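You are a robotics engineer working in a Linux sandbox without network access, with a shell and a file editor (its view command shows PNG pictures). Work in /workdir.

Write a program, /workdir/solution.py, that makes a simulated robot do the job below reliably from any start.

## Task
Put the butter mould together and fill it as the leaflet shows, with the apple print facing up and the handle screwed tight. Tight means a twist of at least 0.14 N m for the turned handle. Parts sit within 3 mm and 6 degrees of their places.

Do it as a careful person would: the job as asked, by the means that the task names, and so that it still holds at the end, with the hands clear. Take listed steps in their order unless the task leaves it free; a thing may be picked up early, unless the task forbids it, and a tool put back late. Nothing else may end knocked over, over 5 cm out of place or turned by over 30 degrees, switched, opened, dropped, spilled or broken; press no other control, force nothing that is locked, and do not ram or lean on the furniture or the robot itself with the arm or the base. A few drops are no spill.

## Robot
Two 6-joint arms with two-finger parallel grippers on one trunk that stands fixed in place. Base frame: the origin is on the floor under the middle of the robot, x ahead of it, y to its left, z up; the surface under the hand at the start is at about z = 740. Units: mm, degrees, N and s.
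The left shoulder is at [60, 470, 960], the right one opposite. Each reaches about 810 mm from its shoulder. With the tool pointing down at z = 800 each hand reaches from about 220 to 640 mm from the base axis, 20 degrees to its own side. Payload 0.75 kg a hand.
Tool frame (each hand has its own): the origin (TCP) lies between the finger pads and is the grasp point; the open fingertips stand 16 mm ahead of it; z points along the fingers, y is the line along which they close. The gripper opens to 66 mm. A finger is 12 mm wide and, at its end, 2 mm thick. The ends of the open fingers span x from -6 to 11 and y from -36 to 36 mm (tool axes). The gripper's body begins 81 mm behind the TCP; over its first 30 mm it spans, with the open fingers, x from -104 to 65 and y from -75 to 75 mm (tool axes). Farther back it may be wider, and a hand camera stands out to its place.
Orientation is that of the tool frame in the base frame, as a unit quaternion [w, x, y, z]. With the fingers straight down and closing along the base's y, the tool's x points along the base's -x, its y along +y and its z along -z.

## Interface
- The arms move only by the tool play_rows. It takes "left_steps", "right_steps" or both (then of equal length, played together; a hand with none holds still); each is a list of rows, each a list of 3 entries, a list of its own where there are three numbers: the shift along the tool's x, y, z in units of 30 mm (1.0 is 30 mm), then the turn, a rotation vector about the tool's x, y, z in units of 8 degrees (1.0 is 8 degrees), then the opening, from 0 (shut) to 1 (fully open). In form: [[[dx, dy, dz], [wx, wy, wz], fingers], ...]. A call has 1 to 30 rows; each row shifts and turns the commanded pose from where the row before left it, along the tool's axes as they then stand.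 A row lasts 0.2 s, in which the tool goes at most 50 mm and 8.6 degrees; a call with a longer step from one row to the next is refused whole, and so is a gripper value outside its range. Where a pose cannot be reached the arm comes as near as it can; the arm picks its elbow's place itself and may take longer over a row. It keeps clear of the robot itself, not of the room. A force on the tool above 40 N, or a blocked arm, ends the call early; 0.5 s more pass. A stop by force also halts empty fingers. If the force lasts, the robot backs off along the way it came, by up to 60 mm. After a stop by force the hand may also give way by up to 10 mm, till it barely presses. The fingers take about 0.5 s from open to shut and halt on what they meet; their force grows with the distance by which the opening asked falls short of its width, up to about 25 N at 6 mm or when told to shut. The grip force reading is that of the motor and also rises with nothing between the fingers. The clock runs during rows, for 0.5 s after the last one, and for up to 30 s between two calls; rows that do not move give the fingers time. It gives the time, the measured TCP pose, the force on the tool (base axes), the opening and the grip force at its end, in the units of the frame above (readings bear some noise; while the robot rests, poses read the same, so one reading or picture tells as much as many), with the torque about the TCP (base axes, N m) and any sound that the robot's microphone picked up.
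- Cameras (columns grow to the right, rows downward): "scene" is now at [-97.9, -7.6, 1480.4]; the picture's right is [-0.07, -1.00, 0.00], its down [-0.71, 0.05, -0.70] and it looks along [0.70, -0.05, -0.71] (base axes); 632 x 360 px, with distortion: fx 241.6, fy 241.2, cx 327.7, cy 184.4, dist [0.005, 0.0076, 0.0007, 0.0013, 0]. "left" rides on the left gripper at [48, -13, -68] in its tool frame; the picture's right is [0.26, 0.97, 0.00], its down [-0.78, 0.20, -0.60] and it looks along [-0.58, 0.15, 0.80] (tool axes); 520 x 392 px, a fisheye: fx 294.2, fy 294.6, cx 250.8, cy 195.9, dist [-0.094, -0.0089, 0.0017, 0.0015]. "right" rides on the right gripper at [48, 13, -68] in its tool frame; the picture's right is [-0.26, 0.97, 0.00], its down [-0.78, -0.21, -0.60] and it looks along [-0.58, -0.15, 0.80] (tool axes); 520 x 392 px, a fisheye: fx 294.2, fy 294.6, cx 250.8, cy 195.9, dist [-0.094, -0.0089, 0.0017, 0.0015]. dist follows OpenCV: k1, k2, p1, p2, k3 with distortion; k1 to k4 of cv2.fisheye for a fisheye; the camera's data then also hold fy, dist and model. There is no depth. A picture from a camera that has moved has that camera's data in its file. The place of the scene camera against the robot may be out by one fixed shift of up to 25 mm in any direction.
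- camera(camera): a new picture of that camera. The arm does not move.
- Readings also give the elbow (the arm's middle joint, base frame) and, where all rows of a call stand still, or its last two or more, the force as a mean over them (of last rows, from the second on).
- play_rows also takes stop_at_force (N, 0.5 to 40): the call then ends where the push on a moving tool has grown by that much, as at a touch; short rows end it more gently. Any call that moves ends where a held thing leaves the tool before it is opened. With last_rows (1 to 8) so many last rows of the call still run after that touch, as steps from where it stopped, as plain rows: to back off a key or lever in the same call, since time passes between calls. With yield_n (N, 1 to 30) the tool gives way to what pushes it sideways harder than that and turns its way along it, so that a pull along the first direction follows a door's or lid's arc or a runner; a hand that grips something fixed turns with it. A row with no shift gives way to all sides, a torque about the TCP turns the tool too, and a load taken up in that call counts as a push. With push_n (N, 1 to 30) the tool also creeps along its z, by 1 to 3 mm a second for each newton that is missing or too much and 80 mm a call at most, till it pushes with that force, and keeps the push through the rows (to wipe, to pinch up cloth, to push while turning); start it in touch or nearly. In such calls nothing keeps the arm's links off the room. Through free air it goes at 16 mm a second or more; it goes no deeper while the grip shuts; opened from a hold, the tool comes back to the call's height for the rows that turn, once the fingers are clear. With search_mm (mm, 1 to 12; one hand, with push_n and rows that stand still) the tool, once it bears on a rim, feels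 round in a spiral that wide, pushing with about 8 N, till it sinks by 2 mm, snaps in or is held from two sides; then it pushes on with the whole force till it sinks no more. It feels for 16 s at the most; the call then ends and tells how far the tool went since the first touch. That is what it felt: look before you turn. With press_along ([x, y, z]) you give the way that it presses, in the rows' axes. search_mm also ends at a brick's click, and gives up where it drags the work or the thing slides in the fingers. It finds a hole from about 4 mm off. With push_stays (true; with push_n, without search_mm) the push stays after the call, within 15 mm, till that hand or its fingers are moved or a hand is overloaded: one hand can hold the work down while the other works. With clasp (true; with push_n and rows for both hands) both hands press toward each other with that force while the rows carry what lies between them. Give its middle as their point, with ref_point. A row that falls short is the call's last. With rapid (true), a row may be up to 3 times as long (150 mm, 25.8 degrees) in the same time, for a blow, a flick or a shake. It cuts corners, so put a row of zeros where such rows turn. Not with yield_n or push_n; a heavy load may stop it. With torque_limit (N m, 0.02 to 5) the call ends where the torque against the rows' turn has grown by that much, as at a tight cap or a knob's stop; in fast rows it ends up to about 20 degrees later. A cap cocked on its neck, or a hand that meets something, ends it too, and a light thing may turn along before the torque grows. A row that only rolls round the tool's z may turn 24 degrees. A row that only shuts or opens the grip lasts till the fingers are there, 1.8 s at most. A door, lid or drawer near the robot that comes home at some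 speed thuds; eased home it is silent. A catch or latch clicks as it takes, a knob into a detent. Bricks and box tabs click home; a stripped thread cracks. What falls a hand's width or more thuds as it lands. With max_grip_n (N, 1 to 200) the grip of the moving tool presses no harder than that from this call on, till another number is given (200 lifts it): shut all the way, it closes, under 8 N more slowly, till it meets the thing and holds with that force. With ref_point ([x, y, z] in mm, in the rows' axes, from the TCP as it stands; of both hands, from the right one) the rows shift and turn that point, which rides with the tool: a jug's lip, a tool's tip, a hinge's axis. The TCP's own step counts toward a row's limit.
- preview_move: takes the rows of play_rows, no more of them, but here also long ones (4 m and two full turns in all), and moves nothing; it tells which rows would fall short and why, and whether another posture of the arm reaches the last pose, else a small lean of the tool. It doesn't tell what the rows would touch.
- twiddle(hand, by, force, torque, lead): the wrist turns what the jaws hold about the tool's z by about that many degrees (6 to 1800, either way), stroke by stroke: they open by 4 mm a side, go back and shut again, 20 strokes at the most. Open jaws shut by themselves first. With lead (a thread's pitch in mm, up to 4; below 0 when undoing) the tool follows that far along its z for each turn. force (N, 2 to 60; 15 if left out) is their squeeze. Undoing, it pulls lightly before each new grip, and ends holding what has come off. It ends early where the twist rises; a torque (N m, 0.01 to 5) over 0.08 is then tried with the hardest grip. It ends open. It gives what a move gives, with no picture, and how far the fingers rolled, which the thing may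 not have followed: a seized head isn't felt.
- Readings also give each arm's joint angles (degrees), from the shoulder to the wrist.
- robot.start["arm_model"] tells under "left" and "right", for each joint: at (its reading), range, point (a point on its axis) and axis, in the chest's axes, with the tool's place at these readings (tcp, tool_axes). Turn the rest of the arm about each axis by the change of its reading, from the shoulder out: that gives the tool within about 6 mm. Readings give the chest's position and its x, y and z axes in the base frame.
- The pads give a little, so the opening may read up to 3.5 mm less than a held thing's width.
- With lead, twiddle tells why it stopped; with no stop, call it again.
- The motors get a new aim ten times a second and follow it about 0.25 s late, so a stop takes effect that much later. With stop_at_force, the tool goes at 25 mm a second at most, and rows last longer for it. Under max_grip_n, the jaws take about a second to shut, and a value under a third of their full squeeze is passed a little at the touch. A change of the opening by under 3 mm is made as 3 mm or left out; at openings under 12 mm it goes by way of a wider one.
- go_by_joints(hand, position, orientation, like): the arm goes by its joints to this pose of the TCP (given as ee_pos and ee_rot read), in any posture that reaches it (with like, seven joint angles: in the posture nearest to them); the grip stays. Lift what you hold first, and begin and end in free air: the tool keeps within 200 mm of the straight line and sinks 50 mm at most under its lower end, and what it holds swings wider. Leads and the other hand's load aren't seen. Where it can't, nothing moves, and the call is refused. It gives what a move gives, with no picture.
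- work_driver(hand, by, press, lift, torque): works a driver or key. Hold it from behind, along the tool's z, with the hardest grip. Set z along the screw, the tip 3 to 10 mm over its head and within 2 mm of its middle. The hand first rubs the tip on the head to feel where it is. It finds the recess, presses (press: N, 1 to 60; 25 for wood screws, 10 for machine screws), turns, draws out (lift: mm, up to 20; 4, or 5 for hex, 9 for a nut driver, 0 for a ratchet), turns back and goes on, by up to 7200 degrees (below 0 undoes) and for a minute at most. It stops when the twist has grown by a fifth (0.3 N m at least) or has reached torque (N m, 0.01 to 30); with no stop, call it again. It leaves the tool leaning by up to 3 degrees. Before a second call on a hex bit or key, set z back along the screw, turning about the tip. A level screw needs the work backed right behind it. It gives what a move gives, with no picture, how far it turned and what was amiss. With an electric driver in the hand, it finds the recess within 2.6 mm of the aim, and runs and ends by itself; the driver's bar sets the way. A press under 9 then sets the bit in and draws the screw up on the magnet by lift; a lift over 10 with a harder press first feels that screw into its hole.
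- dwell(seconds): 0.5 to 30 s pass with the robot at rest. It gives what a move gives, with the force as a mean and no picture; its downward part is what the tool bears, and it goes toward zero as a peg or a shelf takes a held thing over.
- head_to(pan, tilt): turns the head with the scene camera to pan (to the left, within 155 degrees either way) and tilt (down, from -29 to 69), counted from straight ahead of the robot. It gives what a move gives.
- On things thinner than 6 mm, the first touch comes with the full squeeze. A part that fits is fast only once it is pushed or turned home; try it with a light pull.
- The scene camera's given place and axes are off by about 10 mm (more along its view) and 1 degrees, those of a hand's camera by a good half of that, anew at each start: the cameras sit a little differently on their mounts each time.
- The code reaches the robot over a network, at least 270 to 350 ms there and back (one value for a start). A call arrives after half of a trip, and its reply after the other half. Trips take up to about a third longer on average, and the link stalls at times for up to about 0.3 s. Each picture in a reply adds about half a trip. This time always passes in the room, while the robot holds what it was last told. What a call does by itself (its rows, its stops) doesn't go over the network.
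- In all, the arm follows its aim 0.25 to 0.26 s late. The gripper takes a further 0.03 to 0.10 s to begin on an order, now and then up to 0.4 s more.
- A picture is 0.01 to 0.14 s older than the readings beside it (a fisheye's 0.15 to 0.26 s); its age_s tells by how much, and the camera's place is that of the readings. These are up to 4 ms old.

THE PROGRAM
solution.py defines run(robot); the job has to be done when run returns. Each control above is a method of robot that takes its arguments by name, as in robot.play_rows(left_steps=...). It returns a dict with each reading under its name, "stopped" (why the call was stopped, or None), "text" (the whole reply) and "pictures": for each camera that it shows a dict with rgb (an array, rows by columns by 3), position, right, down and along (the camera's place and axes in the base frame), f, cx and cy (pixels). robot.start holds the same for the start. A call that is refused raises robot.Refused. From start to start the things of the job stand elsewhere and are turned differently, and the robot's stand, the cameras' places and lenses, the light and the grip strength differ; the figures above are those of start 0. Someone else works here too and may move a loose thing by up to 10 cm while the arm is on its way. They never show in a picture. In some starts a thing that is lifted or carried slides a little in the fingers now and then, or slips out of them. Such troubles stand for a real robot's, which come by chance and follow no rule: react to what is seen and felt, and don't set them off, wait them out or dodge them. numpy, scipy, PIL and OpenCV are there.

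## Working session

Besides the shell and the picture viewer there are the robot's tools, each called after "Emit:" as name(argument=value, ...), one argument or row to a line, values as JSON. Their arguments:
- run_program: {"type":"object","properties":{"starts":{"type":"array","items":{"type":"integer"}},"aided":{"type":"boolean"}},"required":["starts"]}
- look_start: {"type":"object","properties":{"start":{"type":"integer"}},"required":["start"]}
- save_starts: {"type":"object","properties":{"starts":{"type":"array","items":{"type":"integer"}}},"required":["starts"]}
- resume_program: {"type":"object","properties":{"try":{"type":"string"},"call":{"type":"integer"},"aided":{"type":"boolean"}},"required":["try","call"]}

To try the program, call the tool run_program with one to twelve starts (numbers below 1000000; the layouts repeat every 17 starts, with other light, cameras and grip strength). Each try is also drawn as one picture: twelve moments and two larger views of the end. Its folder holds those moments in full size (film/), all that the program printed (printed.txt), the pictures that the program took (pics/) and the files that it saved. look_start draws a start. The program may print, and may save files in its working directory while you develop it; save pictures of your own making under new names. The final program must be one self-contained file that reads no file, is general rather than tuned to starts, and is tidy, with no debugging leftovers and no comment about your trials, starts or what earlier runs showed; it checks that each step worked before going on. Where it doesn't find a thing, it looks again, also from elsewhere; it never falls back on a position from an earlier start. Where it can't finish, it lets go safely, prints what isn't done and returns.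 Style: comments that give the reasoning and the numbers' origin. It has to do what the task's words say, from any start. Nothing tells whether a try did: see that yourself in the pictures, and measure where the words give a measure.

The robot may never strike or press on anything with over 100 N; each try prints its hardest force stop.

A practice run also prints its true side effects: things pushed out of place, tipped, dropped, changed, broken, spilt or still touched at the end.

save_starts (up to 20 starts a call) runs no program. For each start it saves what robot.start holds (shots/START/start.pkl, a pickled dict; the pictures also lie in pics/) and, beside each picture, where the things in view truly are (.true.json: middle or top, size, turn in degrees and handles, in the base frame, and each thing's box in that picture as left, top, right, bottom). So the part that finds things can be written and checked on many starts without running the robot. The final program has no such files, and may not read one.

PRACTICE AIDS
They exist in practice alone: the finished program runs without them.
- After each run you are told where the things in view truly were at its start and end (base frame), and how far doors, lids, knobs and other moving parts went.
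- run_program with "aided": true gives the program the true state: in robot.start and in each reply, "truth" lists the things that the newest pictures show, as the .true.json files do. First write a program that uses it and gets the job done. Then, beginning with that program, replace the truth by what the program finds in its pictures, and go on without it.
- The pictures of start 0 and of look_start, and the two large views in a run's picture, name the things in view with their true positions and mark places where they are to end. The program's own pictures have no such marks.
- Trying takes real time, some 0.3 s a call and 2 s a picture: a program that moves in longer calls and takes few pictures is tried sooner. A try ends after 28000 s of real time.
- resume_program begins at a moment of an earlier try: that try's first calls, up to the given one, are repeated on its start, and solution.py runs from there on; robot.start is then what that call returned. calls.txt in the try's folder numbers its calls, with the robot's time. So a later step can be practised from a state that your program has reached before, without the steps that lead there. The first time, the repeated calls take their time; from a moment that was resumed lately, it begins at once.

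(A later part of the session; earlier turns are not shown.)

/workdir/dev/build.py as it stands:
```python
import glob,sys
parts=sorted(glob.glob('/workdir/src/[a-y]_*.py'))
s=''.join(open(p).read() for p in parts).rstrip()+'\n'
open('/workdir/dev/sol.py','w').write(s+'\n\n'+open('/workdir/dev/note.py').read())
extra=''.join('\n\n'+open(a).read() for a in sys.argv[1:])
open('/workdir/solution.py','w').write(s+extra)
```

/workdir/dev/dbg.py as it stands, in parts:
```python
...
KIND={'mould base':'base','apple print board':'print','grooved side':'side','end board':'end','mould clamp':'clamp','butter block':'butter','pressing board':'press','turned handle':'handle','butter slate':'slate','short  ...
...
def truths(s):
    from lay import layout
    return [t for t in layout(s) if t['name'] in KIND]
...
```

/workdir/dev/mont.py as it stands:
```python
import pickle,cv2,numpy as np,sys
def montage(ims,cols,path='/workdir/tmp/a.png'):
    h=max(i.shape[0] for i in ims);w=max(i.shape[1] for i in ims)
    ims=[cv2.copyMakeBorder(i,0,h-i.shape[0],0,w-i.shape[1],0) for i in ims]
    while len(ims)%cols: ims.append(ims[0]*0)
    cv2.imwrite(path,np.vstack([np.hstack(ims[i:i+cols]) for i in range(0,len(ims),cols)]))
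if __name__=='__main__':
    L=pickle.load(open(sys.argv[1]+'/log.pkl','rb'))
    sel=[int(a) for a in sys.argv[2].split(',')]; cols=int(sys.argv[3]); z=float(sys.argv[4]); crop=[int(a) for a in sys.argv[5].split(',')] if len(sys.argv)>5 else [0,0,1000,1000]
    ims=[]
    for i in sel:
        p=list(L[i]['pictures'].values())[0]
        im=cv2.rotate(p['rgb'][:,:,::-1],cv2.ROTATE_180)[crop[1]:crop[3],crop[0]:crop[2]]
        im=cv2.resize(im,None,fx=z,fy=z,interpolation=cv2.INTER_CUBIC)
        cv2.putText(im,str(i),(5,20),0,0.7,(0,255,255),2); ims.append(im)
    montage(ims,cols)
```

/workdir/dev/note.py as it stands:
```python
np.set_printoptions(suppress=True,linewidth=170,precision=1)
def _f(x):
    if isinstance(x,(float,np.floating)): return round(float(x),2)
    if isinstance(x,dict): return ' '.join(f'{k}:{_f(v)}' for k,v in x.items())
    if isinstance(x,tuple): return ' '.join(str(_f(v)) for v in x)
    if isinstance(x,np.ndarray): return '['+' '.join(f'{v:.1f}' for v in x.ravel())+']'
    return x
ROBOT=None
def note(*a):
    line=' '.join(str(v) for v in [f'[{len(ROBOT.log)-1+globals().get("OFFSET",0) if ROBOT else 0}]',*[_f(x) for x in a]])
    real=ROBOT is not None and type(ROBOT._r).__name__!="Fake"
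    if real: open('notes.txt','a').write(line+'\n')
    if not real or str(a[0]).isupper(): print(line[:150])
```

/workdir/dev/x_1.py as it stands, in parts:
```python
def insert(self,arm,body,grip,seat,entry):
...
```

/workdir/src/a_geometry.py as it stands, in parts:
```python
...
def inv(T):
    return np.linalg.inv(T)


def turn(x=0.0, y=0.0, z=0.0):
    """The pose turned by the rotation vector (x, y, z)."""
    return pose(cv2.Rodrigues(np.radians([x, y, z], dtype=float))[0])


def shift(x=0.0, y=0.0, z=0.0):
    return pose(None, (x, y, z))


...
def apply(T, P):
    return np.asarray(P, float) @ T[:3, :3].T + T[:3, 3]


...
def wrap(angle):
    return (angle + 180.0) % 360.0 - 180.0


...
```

```bash
cd /workdir && cat src/e_find.py; cat dev/dbg.py dev/replay.py dev/show.py dev/n.sh dev/ed.py dev/kin.py; ls runs | tail -20; ls runs/023*
```

```text
# ------------------------------------------------------------ finding things

CELL = 4.0
GRID = np.stack(np.meshgrid(np.arange(160, 860, CELL), np.arange(-640, 640, CELL), indexing="ij"), -1)
ON_TABLE = np.array([1.0, 1.0, 0.02, 0.02, 0.02, 1.0])  # scales an uncertainty for a thing that stands level

LYING = shift(z=16.7) @ turn(y=-90) @ shift(z=-21)  # the handle on its side
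COUNTS = {"base": 1, "side": 2, "end": 2, "butter": 1, "print": 1, "press": 1, "clamp": 2, "handle": 1}
RACK_SLOTS = {"side": ("long rack", [turn(z=a) @ shift(y=-28.2, z=8) for a in (0, 180)]),
              "end": ("short rack", [turn(z=a) @ shift(x=-26.3, z=8) for a in (90, 270)])}
# How far a part may be off its place in what holds it.
PLAY = {"long rack": [3, 0.6, 0.1, 0.5, 0.05, 0.4], "short rack": [0.5, 2, 0.1, 0.05, 0.5, 0.7], "base": [0.4] * 6}


def guises(kind, count):
    """The ways in which so many parts of a kind may be met. Each is a group: a list of (kind, pose in the group)."""
    groups = [[(kind, LYING)]] if kind == "handle" else []
    if kind in RACK_SLOTS:
        name, slots = RACK_SLOTS[kind]
        groups.append([(name, np.eye(4))] + [(kind, T) for T in slots[:count]])
    return groups + [[(kind, np.eye(4))]]


def cells(P):
    """The grid cells under points, as an index."""
    i = np.clip(np.round((P[..., :2] - GRID[0, 0]) / CELL).astype(int), 0, np.array(GRID.shape[:2]) - 1)
    return i[..., 0], i[..., 1]


def votes(world, pictures, colour, height):
    """For each grid cell at a height: how many pictures show the colour there, and how many show table."""
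    points, yes, no = np.dstack([GRID, np.full(GRID.shape[:2], TABLE + height)]), 0.0, 0.0
    for picture in pictures:
        P = apply(inv(world.camera_of(picture).pose()), points)
        uv = picture.project(P)
        clear = picture.clear(uv) & (P[..., 2] > 0.4 * np.linalg.norm(P, axis=-1))
        yes = yes + clear * picture.sample(picture.maps[colour], uv)
        no = no + clear * picture.sample(picture.maps["table"], uv)
    return yes, no


def proposals(world, pictures, members, allowed, count):
    """Level poses at which a block of the group's size is filled with its colour and has table all round."""
    solids = [(SHAPES[kind], T) for kind, T in (members[1:] if "rack" in members[0][0] else members[:1])]
    corners = np.vstack([apply(T, (s.boxes if len(s.boxes) else s.blocks).reshape(-1, 3)) for s, T in solids])
    centre = (corners.min(0) + corners.max(0)) / 2 * [1, 1, 0]
    size = corners.max(0) - centre
    # The block looks the same from several sides; the group may not.
    lopsided = np.abs(sum(T[:2, 3] for _, T in members)).max() > 10
    spins = range(0, 360, 45) if members[0][1] is LYING else (0, 180) if lopsided else (0,)
    # Seen from the robot, a low cut shows where the block begins and a high one where it ends.
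    low, high = {"clamp": (0.6, 0.9), "handle": (0.35, 0.7)}.get(members[0][0], (0.25, 0.92))
    cuts = [votes(world, pictures, solids[-1][0].colour, share * size[2]) for share in (low, high)]
    yes, no = np.minimum(cuts[0][0], cuts[1][0]), np.maximum(cuts[0][1], cuts[1][1])
    filled, empty = yes / (yes + 3 * no + 0.2), no / (no + 0.2)
    reach = int(np.hypot(*size[:2]) / CELL) + 5
    window = np.dstack(np.meshgrid(*[np.arange(-reach, reach + 1) * CELL] * 2, indexing="ij"))
    yaws, score = np.arange(0, 180, 6.0), []
    for yaw in yaws:
        d = (np.abs(window @ turn(z=yaw)[:2, :2]) - size[:2]).max(-1)
        inside, ring = 1.0 * (d < 0), 1.0 * ((d > 3) & (d < 14))
        score.append(cv2.filter2D(filled, -1, inside / inside.sum()) + cv2.filter2D(empty, -1, ring / ring.sum()) - 1)
    score, found = np.where(allowed, score, -1), []
    for _ in range(count):
        i, a, b = np.unravel_index(score.argmax(), score.shape)
        if score[i, a, b] > 0.05:
            found.append([flat(*GRID[a, b], yaws[i] + spin) @ shift(*-centre) for spin in spins])
        alike = np.abs(wrap(2 * (yaws - yaws[i]))) < (50 if reach > 12 else 360)
        score[alike, max(a - 5, 0):a + 6, max(b - 5, 0):b + 6] = -1
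    return found


def map_table(world, pictures):
    """Notes where the table is bare or bears known things. Beyond that, as at the leaflet that
    leans at the back, anything is taken to rise at 60 degrees."""
    bare = cv2.morphologyEx((votes(world, pictures, "table", 0)[1] > 0.7).astype(np.uint8), cv2.MORPH_OPEN, np.ones((3, 3)))
    _, labels, stats, _ = cv2.connectedComponentsWithStats(bare, connectivity=4)
    largest = (labels == 1 + stats[1:, cv2.CC_STAT_AREA].argmax()).astype(np.uint8)
    top = cv2.fillConvexPoly(np.zeros_like(bare), cv2.convexHull(cv2.findNonZero(largest)), 1)
    level = np.dstack([GRID, np.full(GRID.shape[:2], TABLE + 10)])
    known = np.min([b.shape.distance(apply(inv(b.pose()), level)) for b in world.bodies], 0) < 25
    world.free = (top & (bare | known)) > 0
    unknown = (~world.free & ~known & (GRID[..., 0] > 450)).astype(np.uint8)
    world.relief = np.minimum(1.7 * CELL * cv2.distanceTransform(unknown, cv2.DIST_L2, 3), 200)


def hole_darkness(world, pictures, body):
    """How much darker than the rest a board is where the print board has its holes (log ratio)."""
    spots, ratios = np.array([(x, y, body.shape.boxes[0, 1, 2]) for y in (0, 18, -18) for x in (-38.8, 38.8)]), []
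    for picture in pictures:
        P = apply(inv(world.camera_of(picture).pose()) @ body.pose(), spots)
        if picture.fisheye and picture.clear(picture.project(P)).all() and np.linalg.norm(P[0]) < 480:
            shade = picture.sample(picture.maps["shade"], picture.project(P)[None])[0] / 3
            ratios.append(np.median(shade[2:]) - shade[:2].mean())
    return np.median(ratios) if ratios else 0.2


def try_group(world, pictures, members, T, sigma):
    """Puts the members into the world at T and fits them to the pictures. Returns how well they fit, and the bodies."""
    kind, local = members[0]
    bodies = [Body(world, kind, None, T @ local, np.zeros(6))]
    # The butter may lie on its slate, or half on it.
    bodies[0].loosen(sigma * ON_TABLE + (kind == "butter") * np.array([0, 0, 4, 4, 4, 0]), axes=T)
    for kind, local in members[1:]:
        bodies.append(Body(world, kind, bodies[0], local, PLAY[bodies[0].kind]))
    far = {p: np.linalg.norm(world.camera_of(p).pose()[:3, 3] - T[:3, 3]) for p in pictures}
    fits = []
    for picture in sorted(pictures, key=far.get):
        shares = [world.see(picture, body, 0.6) for body in bodies[::-1]]
        fits += [(share, 1 / far[picture]) for share, body in zip(shares, bodies[::-1])
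                 if share is not None and "rack" not in body.kind]
        if len(fits) >= 6 or (len(fits) >= 3 and not any(share for share, _ in fits)):
            break
    P = np.vstack([apply(b.pose(), b.shape.skin) for b in bodies])
    if not fits or any(b.shape.distance(apply(inv(b.pose()), P)).min() < -1.5 for b in world.bodies if b not in bodies):
        return 0.0, bodies
    shares, weights = np.array(fits).T
    score = (shares * weights).sum() / (weights.sum() + 0.25 * weights.mean())  # one picture alone proves less
    if kind in ("print", "press") and (hole_darkness(world, pictures, bodies[0]) > 0.2) != (kind == "print"):
        score *= 0.5
    return score, bodies


def find(world, pictures, members, near=None, radius=150.0):
    """Adds the best-fitting instance of a group to the world and returns its bodies, or None."""
    allowed = np.ones(GRID.shape[:2], bool) if near is None else np.linalg.norm(GRID - near[:2], axis=-1) < radius
    kind = members[0][0]
    for body in world.bodies:
        if {kind, body.kind} != {"butter", "slate"}:
            level = np.dstack([GRID, np.full(GRID.shape[:2], min(body.middle()[2], TABLE + 30))])
            allowed &= body.shape.distance(apply(inv(body.pose()), level)) > 10
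    before, best = world.save(), (0.55, None, None)
    for poses in proposals(world, pictures, members, allowed, 6):
        for T in poses:
            score, bodies = try_group(world, pictures, members, T, np.array([4, 4, 4, 4, 4, 15 if kind == "handle" else 5]))
            if score > best[0]:
                best = score, bodies, world.save()
            world.restore(before)
        if best[0] > 0.8:
            break
    if best[1]:
        world.restore(best[2])
    note("find", [k for k, _ in members], best[1] and best[0], best[1] and best[1][0].middle())
    return best[1]


import sys; sys.path.insert(0,'/workdir/dev')
from sol import *
import pickle,json,glob,time
from mont import montage
np.set_printoptions(suppress=True,linewidth=170,precision=2)
KIND={'mould base':'base','apple print board':'print','grooved side':'side','end board':'end','mould clamp':'clamp','butter block':'butter','pressing board':'press','turned handle':'handle','butter slate':'slate','short rack':'short rack','long rack':'long rack'}
def truepose(t):
    T=turn(z=t['yaw'])
    if t['name']=='turned handle' and t['tilt']>45: T=T@turn(y=-90)
    return pose(T[:3,:3],np.array(t['centre'][:2]+[np.mean(t['foot_top_z'])])-T[:3,2]*t['size'][2]/2)
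def readq(r,side):
    w,x,y,z=r[side+'_ee_rot'];return solve_joints(side,pose(Rotation.from_quat([x,y,z,w]).as_matrix(),r[side+'_ee_pos']))
def overlay(W,pic,z=2,crop=None,mask=True,extra=()):
    im=pic.rgb[:,:,::-1].copy()*1.15
    if mask: im[pic.blocked]=im[pic.blocked]*.8+[40,0,20]
    im=cv2.resize(np.clip(im,0,255).astype(np.uint8),None,fx=z,fy=z,interpolation=cv2.INTER_CUBIC)
    C=inv(W.camera_of(pic).pose())
    pts=[apply(C@b.pose(),W.sighting(pic,b.shape,C@b.pose(),[b]).points) for b in W.bodies]+list(extra)
    for P in pts:
        for u in pic.project(P): cv2.circle(im,tuple(np.round((u+.5)*z*16-8).astype(int)),int(12),(0,255,0),-1,cv2.LINE_AA,4)
    if pic.fisheye: im=cv2.rotate(im,cv2.ROTATE_180)
    if crop: im=im[int(crop[1]*z):int(crop[3]*z),int(crop[0]*z):int(crop[2]*z)]
    return im
def load(run):
    L=pickle.load(open(glob.glob(f'/workdir/runs/{run}*')[0]+'/log.pkl','rb'))
    for n,kw,r in L:
        for p in (r.get('pictures') or {}).values(): p['rgb']=cv2.imdecode(p['rgb'],1)
    return L
def shots(L): return [(i,k,p) for i,(n,kw,r) in enumerate(L) if n=='camera' for k,p in r['pictures'].items()]
def raw(p,z=1,text=''):
    im=p['rgb'][:,:,::-1].copy()
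    if p['model']=='fisheye': im=cv2.rotate(im,cv2.ROTATE_180)
    im=cv2.resize(im,None,fx=z,fy=z,interpolation=cv2.INTER_CUBIC if z>1 else cv2.INTER_AREA);cv2.putText(im,str(text),(5,20),0,.6,(0,255,255),2);return im
def truths(s):
    from lay import layout
    return [t for t in layout(s) if t['name'] in KIND]
def replay_pics(L,W,A):
    "yield pictures of a log, keeping the arms' readings"
    for i,(n,kw,r) in enumerate(L):
        if 'left_ee_pos' in r:
            for s,a in A.items(): a.moved_to(readq(r,s));a.width=r[s+'_gripper_width']
        if n=='camera':
            for k,p in r['pictures'].items(): yield i,k,p
"replay a logged run through the current solution.py: replay(run, hook)"
import sys;sys.path.insert(0,'/workdir/dev')
import dbg
from dbg import *
class Done(BaseException): pass
class Fake:
    class Refused(Exception): pass
    def __init__(s,L,stop): s.L=L;s.start=L[0][2];s.i=1;s.last=s.start;s.stop=stop
    def __getattr__(s,name):
        def g(**kw):
            if s.i>=len(s.L) or s.i>=s.stop: raise Done()
            if name=='camera':
                while s.L[s.i][0]!='camera': s.i+=1;print('skipped',s.i)
            elif s.L[s.i][0]=='camera': print('extra',s.i);return s.last
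            r=s.L[s.i][2];s.i+=1
            if 'left_ee_pos' in r: s.last=r
            return r
        return g
def replay(run,stop=10**9,patch=None,quiet=0,own=False):
    src=open(glob.glob(f'/workdir/runs/{run}*')[0]+'/solution.py' if own else '/workdir/solution.py').read()
    G={};exec(compile(src,'solution.py','exec'),G);F=Fake(load(run),stop)
    G['Recorder'].dump=lambda s:None
    n0=G['note'];G['note']=lambda *a:n0(*a) if F.i>quiet else None
    W0=G['World'].__init__
    def init(s): W0(s);G['WORLD']=s
    G['World'].__init__=init
    P0=G['Picture'].__init__;G['PICS']={}
    def pinit(s,*a,**k): P0(s,*a,**k);s.index=F.i;G['PICS']={**dict(list(G['PICS'].items())[-3:]),F.i:s}
    G['Picture'].__init__=pinit
    G['F']=F
    if patch: patch(G)
    try: G['run'](F)
    except Done: pass
    except G['Trouble'] as e: print('Trouble',e)
    return G
def trace(G,lo,hi,z=1.5):
    "print details of matches and draw overlays for pictures lo..hi"
    S=G['Sighting'];r0=S.refine;ims=G['IMS']=[]
    def refine(s,T,cov,x):
        r=r0(s,T,cov,x)
        if lo<=s.picture.index<=hi:
            kind=[k for k,v in G['SHAPES'].items() if v is s.shape]
            print('   ',s.picture.index,kind,'n',len(s.points),'view %.2f'%s.in_view,'x0',x,'x',r[0],'share %.2f col %.2f'%(r[3],s.colour_share(T@step(r[0]))))
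        return r
    S.refine=refine
    o0=G['World'].observe
    def observe(s,p,*a,**k):
        r=o0(s,p,*a,**k)
        if lo<=p.index<=hi:
            im=overlay(s,p,z);cv2.putText(im,str(p.index),(5,20),0,.6,(0,255,255),2);ims.append(im)
        return r
    G['World'].observe=observe
if __name__=='__main__':
    lo,hi=int(sys.argv[2]),int(sys.argv[3]);z=float(sys.argv[4]) if len(sys.argv)>4 else 1.5
    G=replay(sys.argv[1],hi+1,lambda G:trace(G,lo,hi,z),lo,own='own' in sys.argv)
    if G['IMS']: montage(G['IMS'],min(len(G['IMS']),2 if z>1.2 else 3))
from dbg import *
run=sys.argv[1];L=load(run);idx=[int(a) for a in sys.argv[2:]]
S={i+1:p for i,k,p in shots(L)}
montage([raw(S[i],1,i) for i in idx],min(len(idx),3))
# notes of a run between two call numbers, without the routine lines
awk -v a=$2 -v b=$3 '{n=substr($1,2)+0} n>=a && n<=b' /workdir/runs/$1*/notes.txt | grep -vE "${4:- (hold|mould) }" | cut -c1-${5:-120}
def sub(path,a,b,n=1):
    path='/workdir/'+path;s=open(path).read();assert s.count(a)>=1,(path,a);open(path,'w').write(s.replace(a,b,n))
def between(path,a,b,new):
    "replace from the start of a up to the start of b"
    path='/workdir/'+path;s=open(path).read();i=s.index(a);j=s.index(b,i) if b else len(s);open(path,'w').write(s[:i]+new+s[j:])
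"offline kinematic rehearsal of the plans on the true layouts (no pictures, ideal arms)"
from dbg import *
import sol
class KRobot:
    def __init__(s):
        s.T={k:hand_pose(330,y,1030) for k,y in(('left',150),('right',-235))};s.w={'left':66,'right':66};s.rows=0;s.start=s.reply()
    def reply(s):
        r={'stopped':None}
        for k,T in s.T.items():
            q=solve_joints(k,T)-Arm.SAG;M=chain(k,q)[0];x,y,z,w=Rotation.from_matrix(M[:3,:3]).as_quat()
            r.update({k+'_ee_pos':M[:3,3],k+'_ee_rot':[w,x,y,z],k+'_gripper_width':s.w[k],k+'_force':[0,0,0],k+'_gripper_force':0})
        return r
    def play_rows(s,**kw):
        for k in s.T:
            for d,w,o in kw.get(k+'_steps',[]):
                s.T[k]=s.T[k]@step(np.r_[np.array(d)*30,np.array(w)*8]);s.w[k]=max(o*66,s.hold);s.rows+=1
        return s.reply()
    hold=0
class KJob(Job):
    def confirm(s,*a): pass
    def check_hold(s,arm): return {}
    def check_mould(s,arm): return {}
    def reach_for(s,arm,body,grip):
        s.robot.hold=0;Job.reach_for(s,arm,body,grip);s.robot.hold=grip.width
    def fit(s,arm,seat):
        body=arm.held;f=FITS[body.kind];s.lower_into(arm,seat,f.entry,f.drop);body.attach(s.base);body.set_pose(seat());s.withdraw(arm)
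def mk(s):
    J=KJob(KRobot());W=J.world;T=truths(s)
    for t in T:
        if 'rack' not in t['name']: Body(W,KIND[t['name']],None,truepose(t),np.zeros(6))
    for kind,(name,slots) in RACK_SLOTS.items():
        a,b=J.bodies(kind);U=a.pose()@inv(slots[0])
        if np.linalg.norm((U@slots[1]-b.pose())[:3,3])>10: U=a.pose()@turn(z=180)@inv(slots[0])
        r=Body(W,name,None,U,np.zeros(6));a.attach(r);b.attach(r)
    W.free=(GRID[...,0]>212)&(GRID[...,0]<790)&(abs(GRID[...,1])<600)
    W.relief=np.minimum(1.7*CELL*cv2.distanceTransform(((GRID[...,0]>680)&(abs(GRID[...,1]+50)<215)).astype(np.uint8),cv2.DIST_L2,3),200)
    return J
if __name__=='__main__':
    verbose='v' in sys.argv
    def note(*a):
        if a[0]=='site' and a[1] or a[0]=='nearer' and a[3]<1.3*a[2] or a[0]=='plan' and 2<a[2]<99 or verbose and a[0] in('site','nearer','plan'): print('  ',*[sol._f(x) for x in a])
    sol.note=note
    for s in [int(a) for a in sys.argv[1:] if a!='v'] or range(17):
        J=mk(s);t0=time.time();print('layout',s)
        try:
            for n in range(25):
                if not J.advance(): break
            print('   done' if n<24 else '   LOOP',n,'acts',J.robot.rows,'rows',round(time.time()-t0),'s')
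        except Trouble as e: print('   TROUBLE',e)
012_start6
012_start7
012_start9
013_start11
014_start11
015_start11
016_start20
017_start11
018_start11
019_start11
019_start14
020_start11
020_start14
021_start11
021_start14
022_start11
022_start14
022_start2
023_start11
023_start14
runs/023_start11:
calls.txt
ck109.pkl
ck126.pkl
ck157.pkl
ck186.pkl
ck225.pkl
ck306.pkl
ck341.pkl
ck406.pkl
ck60.pkl
ck82.pkl
film
film.png
log.pkl
notes.txt
pics
printed.txt
solution.py

runs/023_start14:
calls.txt
ck109.pkl
ck139.pkl
ck169.pkl
ck204.pkl
ck237.pkl
ck281.pkl
ck329.pkl
ck359.pkl
ck386.pkl
ck418.pkl
ck438.pkl
ck461.pkl
ck60.pkl
ck82.pkl
film
film.png
log.pkl
notes.txt
pics
printed.txt
solution.py
```

```bash
cd /workdir && sh dev/n.sh 023_start14 100 470 ' (hold|mould|hover|wait|confirm) ' 140
```

```text
[103] down 3 [-0.1 0.2 3.4 -0.0 -0.2 -0.0] [-4.2 5.8 0.7]
[104] down -4 [-0.5 0.5 0.3 0.1 0.1 0.1] [-2.7 3.0 6.6]
[105] end [-0.6 0.4 0.2 0.2 0.1 0.0]
[109] seated print [-0.3 0.4 0.3 -0.1 0.0 -0.0]
[109] plan side 0.58 left [3.7 0.0 63.5 -0.0 -160.0 -0.0] 0
[118] at grip [0.4 -0.4 -1.1 0.1 -0.1 0.1]
[119] gripped 11.2 28.1
[133] down 16 [0.2 0.6 17.1 0.1 0.1 -0.0] [-3.2 5.2 -0.7]
[134] down 5 [-0.2 -0.3 5.4 0.1 -0.1 0.2] [-1.6 3.8 -1.4]
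[135] down -4 [-2.5 1.1 0.6 0.3 0.5 -0.2] [-3.8 6.4 2.3]
[136] end [-1.4 0.5 1.1 -0.1 -0.2 0.2]
[139] seated side [-0.3 0.5 0.3 -0.2 0.3 0.2]
[139] plan side 0.06 left [-3.7 0.0 64.1 179.8 -0.0 7.9] 0
[147] at grip [0.5 1.0 0.8 -0.1 -0.1 -0.1]
[148] gripped 11.2 28.3
[162] down 16 [-0.9 0.0 16.0 0.1 0.2 -0.0] [-4.9 10.1 0.0]
[163] down 5 [-0.5 0.2 6.1 -0.1 0.1 0.0] [-5.5 12.0 -0.5]
[164] down -4 [0.5 -0.9 0.5 -0.2 -0.2 -0.0] [0.3 -1.3 5.7]
[165] end [0.1 -0.7 0.6 0.0 -0.2 -0.2]
[169] seated side [0.6 -0.1 0.8 0.5 -1.0 0.2]
[169] plan end 1.38 right [0.0 4.8 59.1 113.4 -113.4 25.1] 0
[178] at grip [1.0 -0.0 -1.4 -0.2 0.3 -0.1]
[179] gripped 9.0 28.1
[192] down 60 [-0.7 -0.3 59.4 -0.1 0.1 -0.1] [-2.4 -2.8 -0.6]
[193] down 49 [-0.9 1.1 48.8 0.0 0.1 0.1] [-3.8 -5.7 -1.2]
[194] down 38 [-0.4 0.3 36.3 -0.1 0.1 -0.2] [1.1 0.9 1.3]
[195] down 27 [-0.3 -0.9 26.3 -0.3 0.0 0.0] [-2.3 -1.5 -0.9]
[196] down 16 [-0.4 -0.0 15.6 -0.2 0.0 -0.0] [-3.6 -4.8 -1.0]
[197] down 5 [-0.6 -1.0 5.0 -0.2 -0.0 -0.0] [1.1 0.2 1.2]
[198] down -4 [-2.0 -3.8 2.7 -0.9 0.3 -0.0] [0.5 0.3 7.2]
[199] feel None [1.1, 4.2, -2.6]
[200] anchor stopped in row 2 (right hand): the force on the to True
[201] end [-1.1 -7.0 2.7 -0.1 0.3 -0.6]
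[204] seated end [-1.1 -2.0 2.0 -1.1 -0.0 0.2]
[204] plan end 0.55 right [0.0 1.8 61.9 -116.4 116.4 20.5] 0
[212] at grip [0.7 0.8 0.5 -0.1 0.2 -0.0]
[213] gripped 9.0 28.2
[226] down 60 [0.8 -0.6 60.0 -0.1 -0.1 -0.2] [0.2 -1.9 -0.8]
[227] down 49 [0.5 -0.4 48.7 -0.1 -0.2 0.0] [-1.6 -5.5 -1.1]
[228] down 38 [0.9 1.4 38.9 0.2 -0.2 -0.0] [-1.9 -2.8 0.0]
[229] down 27 [0.9 -0.6 26.5 -0.2 -0.1 0.1] [-3.6 -5.9 -0.7]
[230] down 16 [0.8 -0.5 15.8 0.0 -0.0 0.0] [-3.4 -9.4 -0.7]
[231] down 5 [0.7 0.4 5.5 0.0 -0.2 -0.1] [-0.3 -1.0 -0.1]
[232] down -4 [1.1 2.1 1.9 0.5 -0.1 -0.1] [-4.3 -9.2 3.8]
[233] end [1.0 1.2 1.1 0.0 -0.3 -0.3]
[237] seated end [0.8 0.9 1.8 0.4 -0.5 -0.2]
[237] plan clamp 5.45 left [-0.0 -3.6 43.8 -100.8 100.8 41.8] 45
[237] nearer clamp 5.45 7.04 carry left [147.7 95.9 -0.0 -0.0 0.0 19.1] 45
[241] TROUBLE the clamp is not where it was
[250] lost clamp
[250] find ['clamp'] None None
[250] find ['slate'] None None
[281] find ['clamp'] 0.79 [290.2 -167.8 758.7]
[281] find ['slate'] None None
[281] plan clamp 0.0 right [0.0 3.5 42.5 -127.3 127.3 0.0] 0
[289] at grip [-0.0 0.3 -0.5 0.0 0.0 0.1]
[290] gripped 9.0 27.5
[304] down 19 [0.7 -0.4 19.7 -0.1 -0.1 -0.2] [0.2 -0.4 0.3]
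[305] down 8 [0.1 0.5 10.5 0.2 0.0 -0.1] [-1.6 -3.7 0.2]
[306] down -3 [0.6 1.6 3.2 0.4 -0.1 -0.1] [-1.9 -4.3 2.5]
[307] feel None [-0.3, 1.9, -0.4]
[308] anchor stopped in row 2 (right hand): the force on the to True
[309] end [-1.4 5.0 3.4 0.4 -0.4 -0.2]
[320] down 19 [0.0 1.3 21.5 0.4 -0.0 -0.2] [2.3 5.7 1.3]
[321] down 8 [0.5 1.9 11.3 0.5 0.1 -0.2] [0.6 3.1 1.2]
[322] down -3 [0.2 3.8 3.2 0.9 0.0 -0.3] [1.8 8.1 4.9]
[323] feel None [-0.9, -1.1, -0.6]
[324] anchor stopped in row 2 (right hand): the force on the to True
[325] end [0.5 0.4 2.8 0.7 -0.2 0.1]
[329] seated clamp [0.3 -0.9 0.8 -1.1 0.4 -0.1]
[329] plan clamp 0.02 right [-0.0 -2.6 43.2 124.7 124.7 -5.4] 0
[335] at grip [0.8 0.3 -1.1 -0.1 0.1 -0.2]
[336] gripped 9.0 28.5
[350] down 19 [0.3 -1.3 20.9 -0.1 -0.1 0.0] [-7.2 -9.9 -1.4]
[351] down 8 [1.2 -1.4 8.6 -0.2 -0.2 0.1] [5.1 7.0 0.8]
[352] down -3 [0.6 -2.8 2.5 -0.3 0.0 0.1] [-3.4 -4.7 2.9]
[353] feel None [-1.3, -1.0, -0.3]
[354] anchor stopped in row 2 (right hand): the force on the to True
[355] end [0.2 -0.1 3.0 0.3 0.6 -0.7]
[359] seated clamp [0.4 0.0 0.7 0.8 -0.7 -0.6]
[359] plan butter 0.08 right [5.2 0.0 48.0 -0.0 -170.0 -0.0] 0
[365] at grip [-0.4 0.4 -0.5 -0.1 -0.1 0.0]
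[366] gripped 52.6 4.4
[379] down 48 [0.3 0.5 49.5 0.1 0.1 -0.3] [-4.0 -9.2 -2.6]
[380] down 37 [0.9 -0.0 37.7 0.0 -0.1 0.2] [-2.6 -4.4 -2.1]
[381] down 26 [-0.9 -0.2 28.7 -0.2 0.1 -0.4] [0.8 1.4 -0.2]
[382] down 19 [-0.7 0.0 20.2 -0.1 0.1 -0.3] [-0.8 -2.7 -2.3]
[383] end [-1.5 -0.3 20.2 -0.2 0.7 -0.1]
[386] seated butter [-0.5 -0.6 -1.8 0.6 0.1 -1.1]
[386] plan press 0.19 left [4.5 0.0 23.6 -0.0 -175.0 -0.0] 0
[395] at grip [0.6 -1.0 -0.8 -0.0 0.2 0.1]
[396] gripped 56.0 27.7
[410] down 4 [-0.8 0.8 9.6 0.4 0.4 0.4] [0.2 -0.6 1.7]
[411] down 0 [-0.5 1.0 6.3 0.5 0.4 0.0] [-1.9 4.0 -0.7]
[412] feel None [0.1, 1.5, -3.0]
[413] anchor stopped in row 3 (left hand): the force on the too True
[414] end [-1.9 0.2 1.2 1.3 0.6 0.4]
[418] seated press [1.3 -0.3 -1.2 -0.2 -0.6 -0.3]
[418] plan handle inf None
[418] nearer handle inf 1.11 carry right [-16.7 -15.3 24.8 -80.3 61.4 -80.3] 0
[426] at grip [0.4 0.8 -0.5 -0.1 -0.2 -0.2]
[427] gripped 32.5 28.1
[435] set down [0.4 -2.7 1.3 -0.1 0.3 0.8]
[438] plan handle 0.01 right [0.0 0.0 29.5 127.3 127.3 -0.0] 0
[445] at grip [0.4 0.9 1.5 0.2 0.1 0.1]
[446] gripped 31.6 28.3
[460] down 9 [0.1 0.0 7.5 0.1 -0.1 0.1] [-2.5 -2.4 -0.6]
[461] end [0.5 -0.2 7.4 -0.2 -0.1 -0.0]
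[461] END 
```

View /workdir/runs/023_start14/film.png

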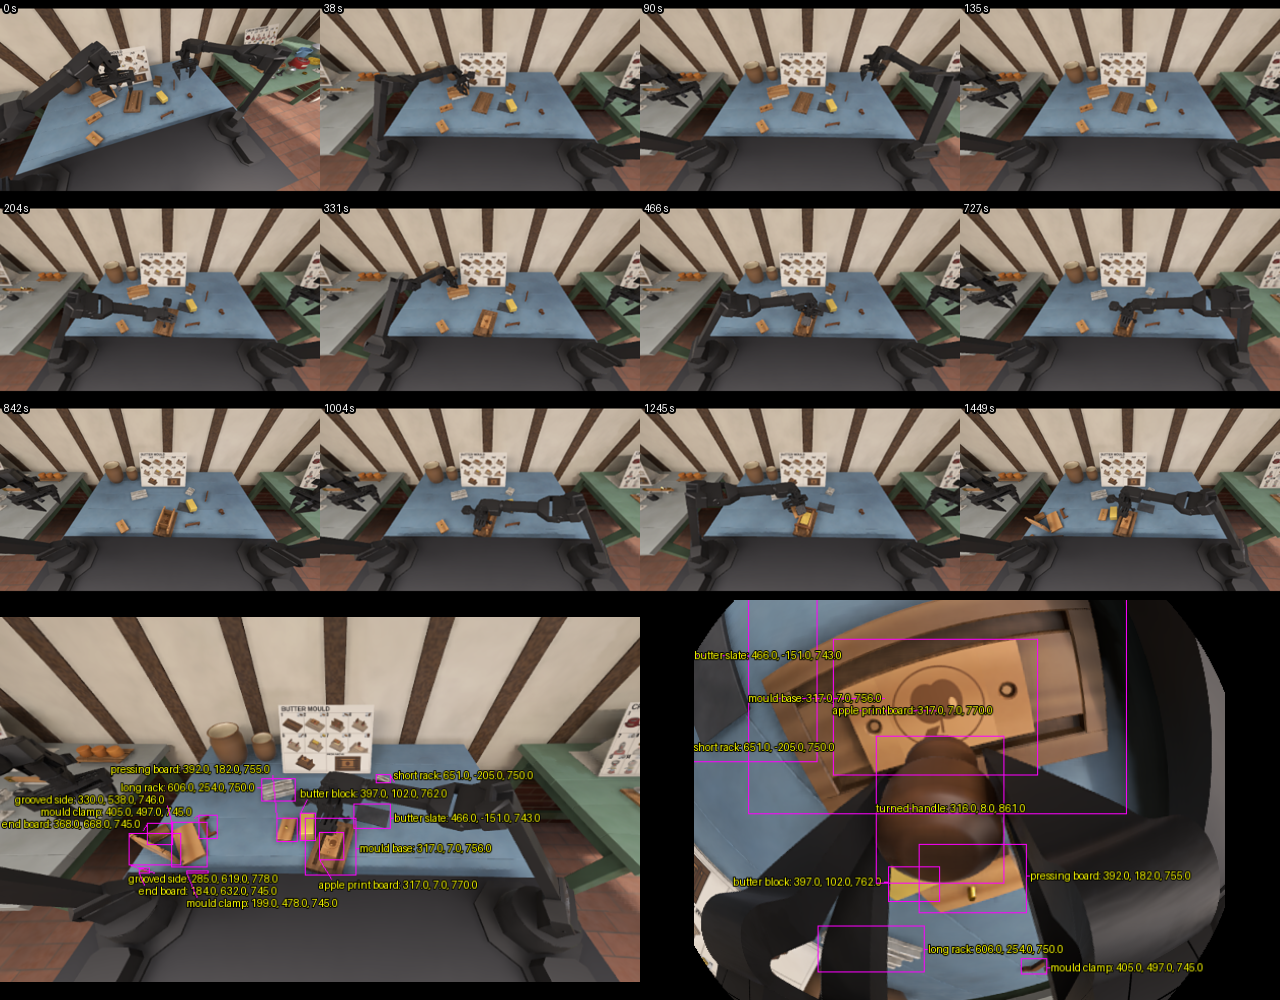

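```bash
cd /workdir && sh dev/n.sh 023_start11 100 345 ' (hold|mould|wait|confirm) ' 140; python - <<'E'
import sys;sys.path.insert(0,'dev')
from dbg import *
for s in range(17):
    print(s,[(KIND[t['name']],t['tilt']) for t in truths(s) if t['tilt']>3 and 'handle' not in t['name']],end='; ')
print(truths(0)[0])
E
```

```text
[101] hover [-0.5 0.2 13.9 -0.0 0.1 0.1]
[102] down 3 [1.2 0.6 7.5 0.1 -0.4 0.0] [-2.5 5.9 8.0]
[103] down -4 [1.3 0.5 7.0 0.2 -0.5 0.0] [-4.0 6.7 16.0]
[104] feel : it sank and bears again, or is held from [-1.0, 1.2, -6.9]
[105] end [-0.8 -0.4 0.4 0.0 0.0 -0.2]
[109] seated print [-0.5 -0.3 0.4 0.0 -0.5 -0.3]
[109] plan side 0.18 left [3.5 0.0 64.0 0.0 180.0 0.0] 0
[118] at grip [-1.0 2.1 6.7 -0.6 -0.2 -0.2]
[118] TROUBLE the fingers do not get down to the side
[126] plan side 0.18 left [3.5 0.0 64.0 0.0 180.0 0.0] 0
[134] at grip [0.3 1.1 2.8 -0.1 0.1 -0.0]
[135] gripped 11.2 32.6
[145] hover [0.6 0.7 33.7 0.2 0.0 -0.2]
[149] hover [-1.8 -0.6 23.6 0.1 0.5 0.2]
[150] down 16 [1.9 -0.8 18.8 0.2 -0.4 -0.3] [-4.7 9.0 -0.3]
[151] down 5 [3.1 0.1 8.6 0.2 -0.9 -0.2] [-0.2 0.2 -0.5]
[152] down -4 [5.4 -0.1 5.8 0.1 -1.1 -0.2] [-1.4 2.9 7.6]
[153] feel : it sank and bears again, or is held from [-2.7, 5.1, -5.2]
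[154] end [0.1 -0.7 0.8 0.6 0.3 0.3]
[157] seated side [-0.1 -0.0 0.6 0.0 0.3 0.2]
[157] plan side 0.0 left [-3.5 0.0 64.0 -180.0 0.0 0.0] 0
[166] at grip [-0.3 -0.8 -2.2 0.2 -0.0 0.2]
[167] gripped 11.2 33.3
[176] hover [-0.8 0.3 31.8 0.1 0.1 -0.0]
[178] hover [-0.0 -0.6 27.7 -0.0 -0.0 -0.1]
[179] down 16 [-0.1 1.4 14.8 0.1 -0.1 0.3] [-6.2 8.3 -1.1]
[180] down 5 [-1.0 0.4 4.0 0.0 -0.0 0.2] [-3.8 6.8 -2.7]
[181] down -4 [-2.7 -0.2 0.5 -0.0 0.5 0.2] [2.9 -4.4 6.9]
[182] end [-1.1 0.3 0.9 0.6 -0.7 0.0]
[186] seated side [-0.3 -0.0 -0.0 -0.2 1.0 -0.5]
[186] plan end 2.81 right [-0.0 -7.0 66.6 -110.4 -110.4 -29.6] -15
[196] at grip [-0.1 -0.3 0.8 0.1 -0.1 -0.0]
[197] gripped 8.8 32.9
[208] hover [-0.3 0.4 77.8 0.1 0.2 -0.1]
[212] hover [1.1 -1.1 67.0 -0.3 -0.3 0.3]
[213] down 60 [-1.6 1.7 66.7 0.3 0.6 -0.2] [-1.4 -5.4 1.2]
[214] down 49 [-1.0 3.2 54.4 0.5 0.6 0.1] [1.3 6.7 1.2]
[215] down 38 [-1.2 2.6 41.1 0.3 0.4 0.2] [-1.3 -2.5 -0.2]
[216] down 27 [-1.1 3.4 33.6 0.3 0.5 -0.2] [-1.1 -6.9 -0.3]
[217] down 16 [-0.7 4.3 21.9 0.4 0.5 -0.3] [-2.7 -11.6 -0.2]
[218] down 5 [-1.3 2.7 10.6 0.5 0.6 -0.3] [-2.3 -9.3 1.4]
[219] down -4 [-2.1 2.1 4.0 0.4 0.6 -0.4] [-2.8 -2.8 3.4]
[220] feel None [-1.3, -0.8, -3.4]
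[221] anchor stopped in row 2 (right hand): the force on the to True
[222] end [-1.5 1.3 1.7 1.5 0.8 -1.8]
[225] seated end [-0.8 0.2 1.2 0.8 0.7 -1.9]
[225] plan end 0.29 right [0.0 4.6 59.8 119.3 -119.3 15.7] 0
[234] at grip [0.2 0.9 -2.0 -0.0 0.0 0.4]
[235] gripped 8.8 33.5
[245] hover [1.8 -1.8 78.0 -0.8 -0.6 0.1]
[248] hover [0.4 -0.8 70.9 -0.3 -0.2 -0.2]
[249] down 60 [0.1 -0.2 60.1 -0.0 -0.0 0.1] [-0.4 0.5 -1.3]
[250] down 49 [0.4 -1.3 49.6 -0.0 -0.0 0.2] [-0.9 -3.1 -0.8]
[251] down 38 [1.2 -0.8 37.3 0.1 -0.1 0.3] [0.6 0.4 -1.2]
[252] down 27 [2.0 1.0 26.3 0.1 -0.2 0.5] [-1.7 -0.2 -1.2]
[253] down 16 [1.3 2.9 15.8 0.2 -0.0 0.3] [-2.0 -2.9 1.0]
[254] down 5 [4.3 1.9 12.5 -0.4 -0.4 0.5] [-5.8 -10.7 10.2]
[255] feel None [0.6, -0.5, -3.3]
[256] anchor stopped in row 3 (right hand): the force on the to True
[257] end [2.4 1.9 10.6 -0.7 0.2 -0.3]
[264] hover [-0.1 0.0 74.1 -0.2 0.0 0.3]
[267] hover [-0.6 -0.1 71.9 -0.0 0.1 0.0]
[268] down 60 [0.8 -1.5 61.3 -0.2 -0.2 -0.0] [-0.2 1.5 0.7]
[269] down 49 [0.1 -0.8 49.9 -0.1 -0.1 -0.2] [0.0 0.2 -1.8]
[270] down 38 [0.2 -1.7 38.3 -0.3 -0.3 -0.2] [-0.7 -2.4 0.4]
[271] down 27 [-0.1 0.1 27.1 0.1 -0.0 0.2] [-0.9 -1.3 -1.7]
[272] down 16 [2.8 1.8 17.9 0.1 -0.1 0.3] [-3.4 -4.3 0.5]
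[273] down 5 [4.6 1.7 13.1 -0.4 -0.4 0.2] [-5.4 -6.2 9.1]
[274] feel None [-0.2, 1.0, -1.6]
[275] anchor stopped in row 2 (right hand): the force on the to True
[276] end [5.7 2.8 13.1 -0.5 -0.5 0.2]
[281] hover [-0.7 0.5 74.8 0.2 0.1 -0.1]
[284] hover [-0.6 -0.2 70.8 -0.1 -0.2 -0.2]
[285] down 60 [1.0 1.4 60.8 -0.1 -0.1 0.3] [-1.7 -2.3 -0.2]
[286] down 49 [1.7 -0.1 49.1 -0.2 -0.2 0.3] [0.5 -2.1 -0.5]
[287] down 38 [1.9 0.3 38.1 -0.2 -0.1 0.2] [-0.2 0.1 0.1]
[288] down 27 [1.6 0.3 27.3 -0.0 -0.1 0.2] [-2.9 -6.4 -0.8]
[289] down 16 [3.2 2.7 15.5 0.2 0.1 0.6] [-1.8 -2.5 -0.5]
[290] down 5 [5.7 2.0 13.5 -0.4 -0.6 0.4] [-6.5 -6.8 10.7]
[291] feel None [-0.1, 1.0, -1.6]
[292] anchor stopped in row 2 (right hand): the force on the to True
[293] end [6.2 2.1 13.1 -0.3 -0.4 0.3]
[295] TROUBLE the end does not go in
[303] set down [-2.5 0.1 0.8 -0.1 0.6 -0.1]
[306] plan end 0.06 right [0.0 3.9 60.1 124.7 -124.7 5.4] 0
[313] at grip [0.1 0.4 0.4 -0.1 0.0 -0.0]
[314] gripped 8.8 32.5
[323] hover [-0.8 0.6 74.1 -0.0 0.2 0.2]
[327] hover [1.8 0.7 70.3 -0.1 -0.1 0.1]
[328] down 60 [-0.0 -0.3 59.8 -0.1 0.0 0.2] [0.2 -0.9 0.6]
[329] down 49 [0.0 -0.8 49.2 -0.0 0.0 -0.1] [-3.0 -3.7 -1.4]
[330] down 38 [0.5 -0.2 37.7 0.1 0.1 -0.1] [-0.7 -1.3 -0.5]
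[331] down 27 [-0.4 -1.1 26.2 -0.0 0.0 -0.1] [-2.5 -4.6 0.0]
[332] down 16 [-0.1 -0.5 16.7 0.1 0.0 -0.0] [0.0 0.7 -0.6]
[333] down 5 [1.1 1.9 5.1 0.2 0.0 -0.2] [-4.6 -6.1 -0.5]
[334] down -4 [1.8 1.6 2.1 -0.1 -0.3 -0.1] [-2.1 -1.7 8.4]
[335] feel None [-2.5, -0.2, -1.1]
[336] anchor stopped in row 2 (right hand): the force on the to True
[337] end [1.4 1.7 1.5 -0.6 0.2 -1.0]
[341] seated end [0.5 3.0 1.1 -0.6 0.6 -0.9]
[341] plan clamp 0.43 right [0.0 0.3 44.4 116.4 116.4 -20.5] 0
0 []; 1 []; 2 [('butter', 4)]; 3 []; 4 []; 5 []; 6 [('butter', 5)]; 7 []; 8 []; 9 []; 10 [('butter', 8)]; 11 []; 12 []; 13 []; 14 []; 15 []; 16 []; {'name': 'mould base', 'centre': [554.0, -38.0, 756.0], 'size': [216.0, 124.0, 33.0], 'yaw': 99.0, 'tilt': 0, 'foot_top_z': [740.0, 773.0], 'box': [-37, 74, -7, 144]}
```

```bash
cd /workdir && cat > dev/x_truth.py <<'E'
def run(robot):
    T={}
    for c in ('scene','right','left'):
        r=robot.camera(camera=c)
        for t in r.get('truth') or []: T[t['name'],tuple(np.round(t['centre'],-1))]=t
    b=[t for t in T.values() if t['name']=='mould base'][0]
    B=shift(*b['centre'][:2],740)@turn(z=b['yaw'])
    for t in T.values():
        p=apply(inv(B),t['centre'])
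        if np.hypot(*p[:2])<120: print(t['name'],p.round(1),t['size'],np.array(t['foot_top_z'])-740,round(wrap(t['yaw']-b['yaw']),1),t['tilt'])
E
python dev/build.py dev/x_truth.py
```

```text
(no output)
```

Emit:
resume_program(
  try="023_start14",
  call=414,
  aided=true,
)

```text
start 14: the program ran to its end; ended at 1300 s after 3 calls; force stops 0; side effects: butter side is still touched; butter presser is still touched; butter side is still touched; picture: runs/024_start14/film.png
truly, at the start (base frame, mm): mould base middle [517.0, 34.0, 756.0], turned 164.0 degrees; apple print board middle [457.0, 332.0, 746.0], turned -63.0 degrees; grooved side middle [585.0, 245.0, 786.0], turned -70.0 degrees; end board middle [632.0, -192.0, 781.0], turned -32.0 degrees; mould clamp middle [582.0, -338.0, 759.0], turned 70.0 degrees; grooved side middle [637.0, 264.0, 786.0], turned 110.0 degrees; end board middle [676.0, -220.0, 781.0], turned -32.0 degrees; mould clamp middle [303.0, -179.0, 759.0], turned -168.0 degrees; butter block middle [470.0, -190.0, 769.0], turned -164.0 degrees; pressing board middle [289.0, 317.0, 755.0], turned -140.0 degrees; turned handle middle [419.0, -416.0, 757.0], turned -166.0 degrees; butter slate middle [466.0, -151.0, 743.0], turned -107.0 degrees; short rack middle [654.0, -206.0, 750.0], turned -122.0 degrees
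truly, at the end (base frame, mm): mould base middle [317.0, 7.0, 756.0], turned 164.0 degrees; grooved side middle [307.0, -28.0, 793.0], turned -16.0 degrees; end board middle [263.0, 22.0, 797.0], turned -16.0 degrees; mould clamp middle [246.0, 26.0, 825.0], turned -16.0 degrees; grooved side middle [327.0, 41.0, 792.0], turned 164.0 degrees; end board middle [372.0, -9.0, 797.0], turned -16.0 degrees; mould clamp middle [388.0, -14.0, 825.0], turned -16.0 degrees; pressing board middle [318.0, 5.0, 835.0], turned -15.0 degrees; turned handle middle [419.0, -416.0, 757.0], turned -166.0 degrees; butter slate middle [466.0, -151.0, 743.0], turned -107.0 degrees; long rack middle [606.0, 254.0, 750.0], turned -71.0 degrees; short rack middle [651.0, -205.0, 750.0], turned -122.0 degrees
mould base [ 0. -0. 16.] [216.0, 124.0, 33.0] [ 0. 33.] 0.0 0
grooved side [-0.  36.4 53. ] [176.0, 12.0, 76.0] [15. 91.] -180.0 2
end board [56.   0.5 57. ] [10.0, 66.0, 66.0] [24. 90.] -180.0 0
mould clamp [73.5  1.3 85. ] [10.0, 104.0, 37.0] [ 66. 104.] -180.0 1
grooved side [ -0.2 -35.4  52. ] [176.0, 12.0, 76.0] [14. 91.] 0.0 0
end board [-57.3   0.2  57. ] [10.0, 66.0, 66.0] [24. 90.] -180.0 0
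mould clamp [-74.    0.6  85. ] [10.0, 104.0, 37.0] [ 66. 104.] -180.0 0
butter block [-0.6  1.9 58. ] [98.0, 54.0, 44.0] [36. 80.] -180.0 0
pressing board [-1.5  1.6 95. ] [101.0, 57.0, 30.0] [ 80. 111.] -179.0 1
```

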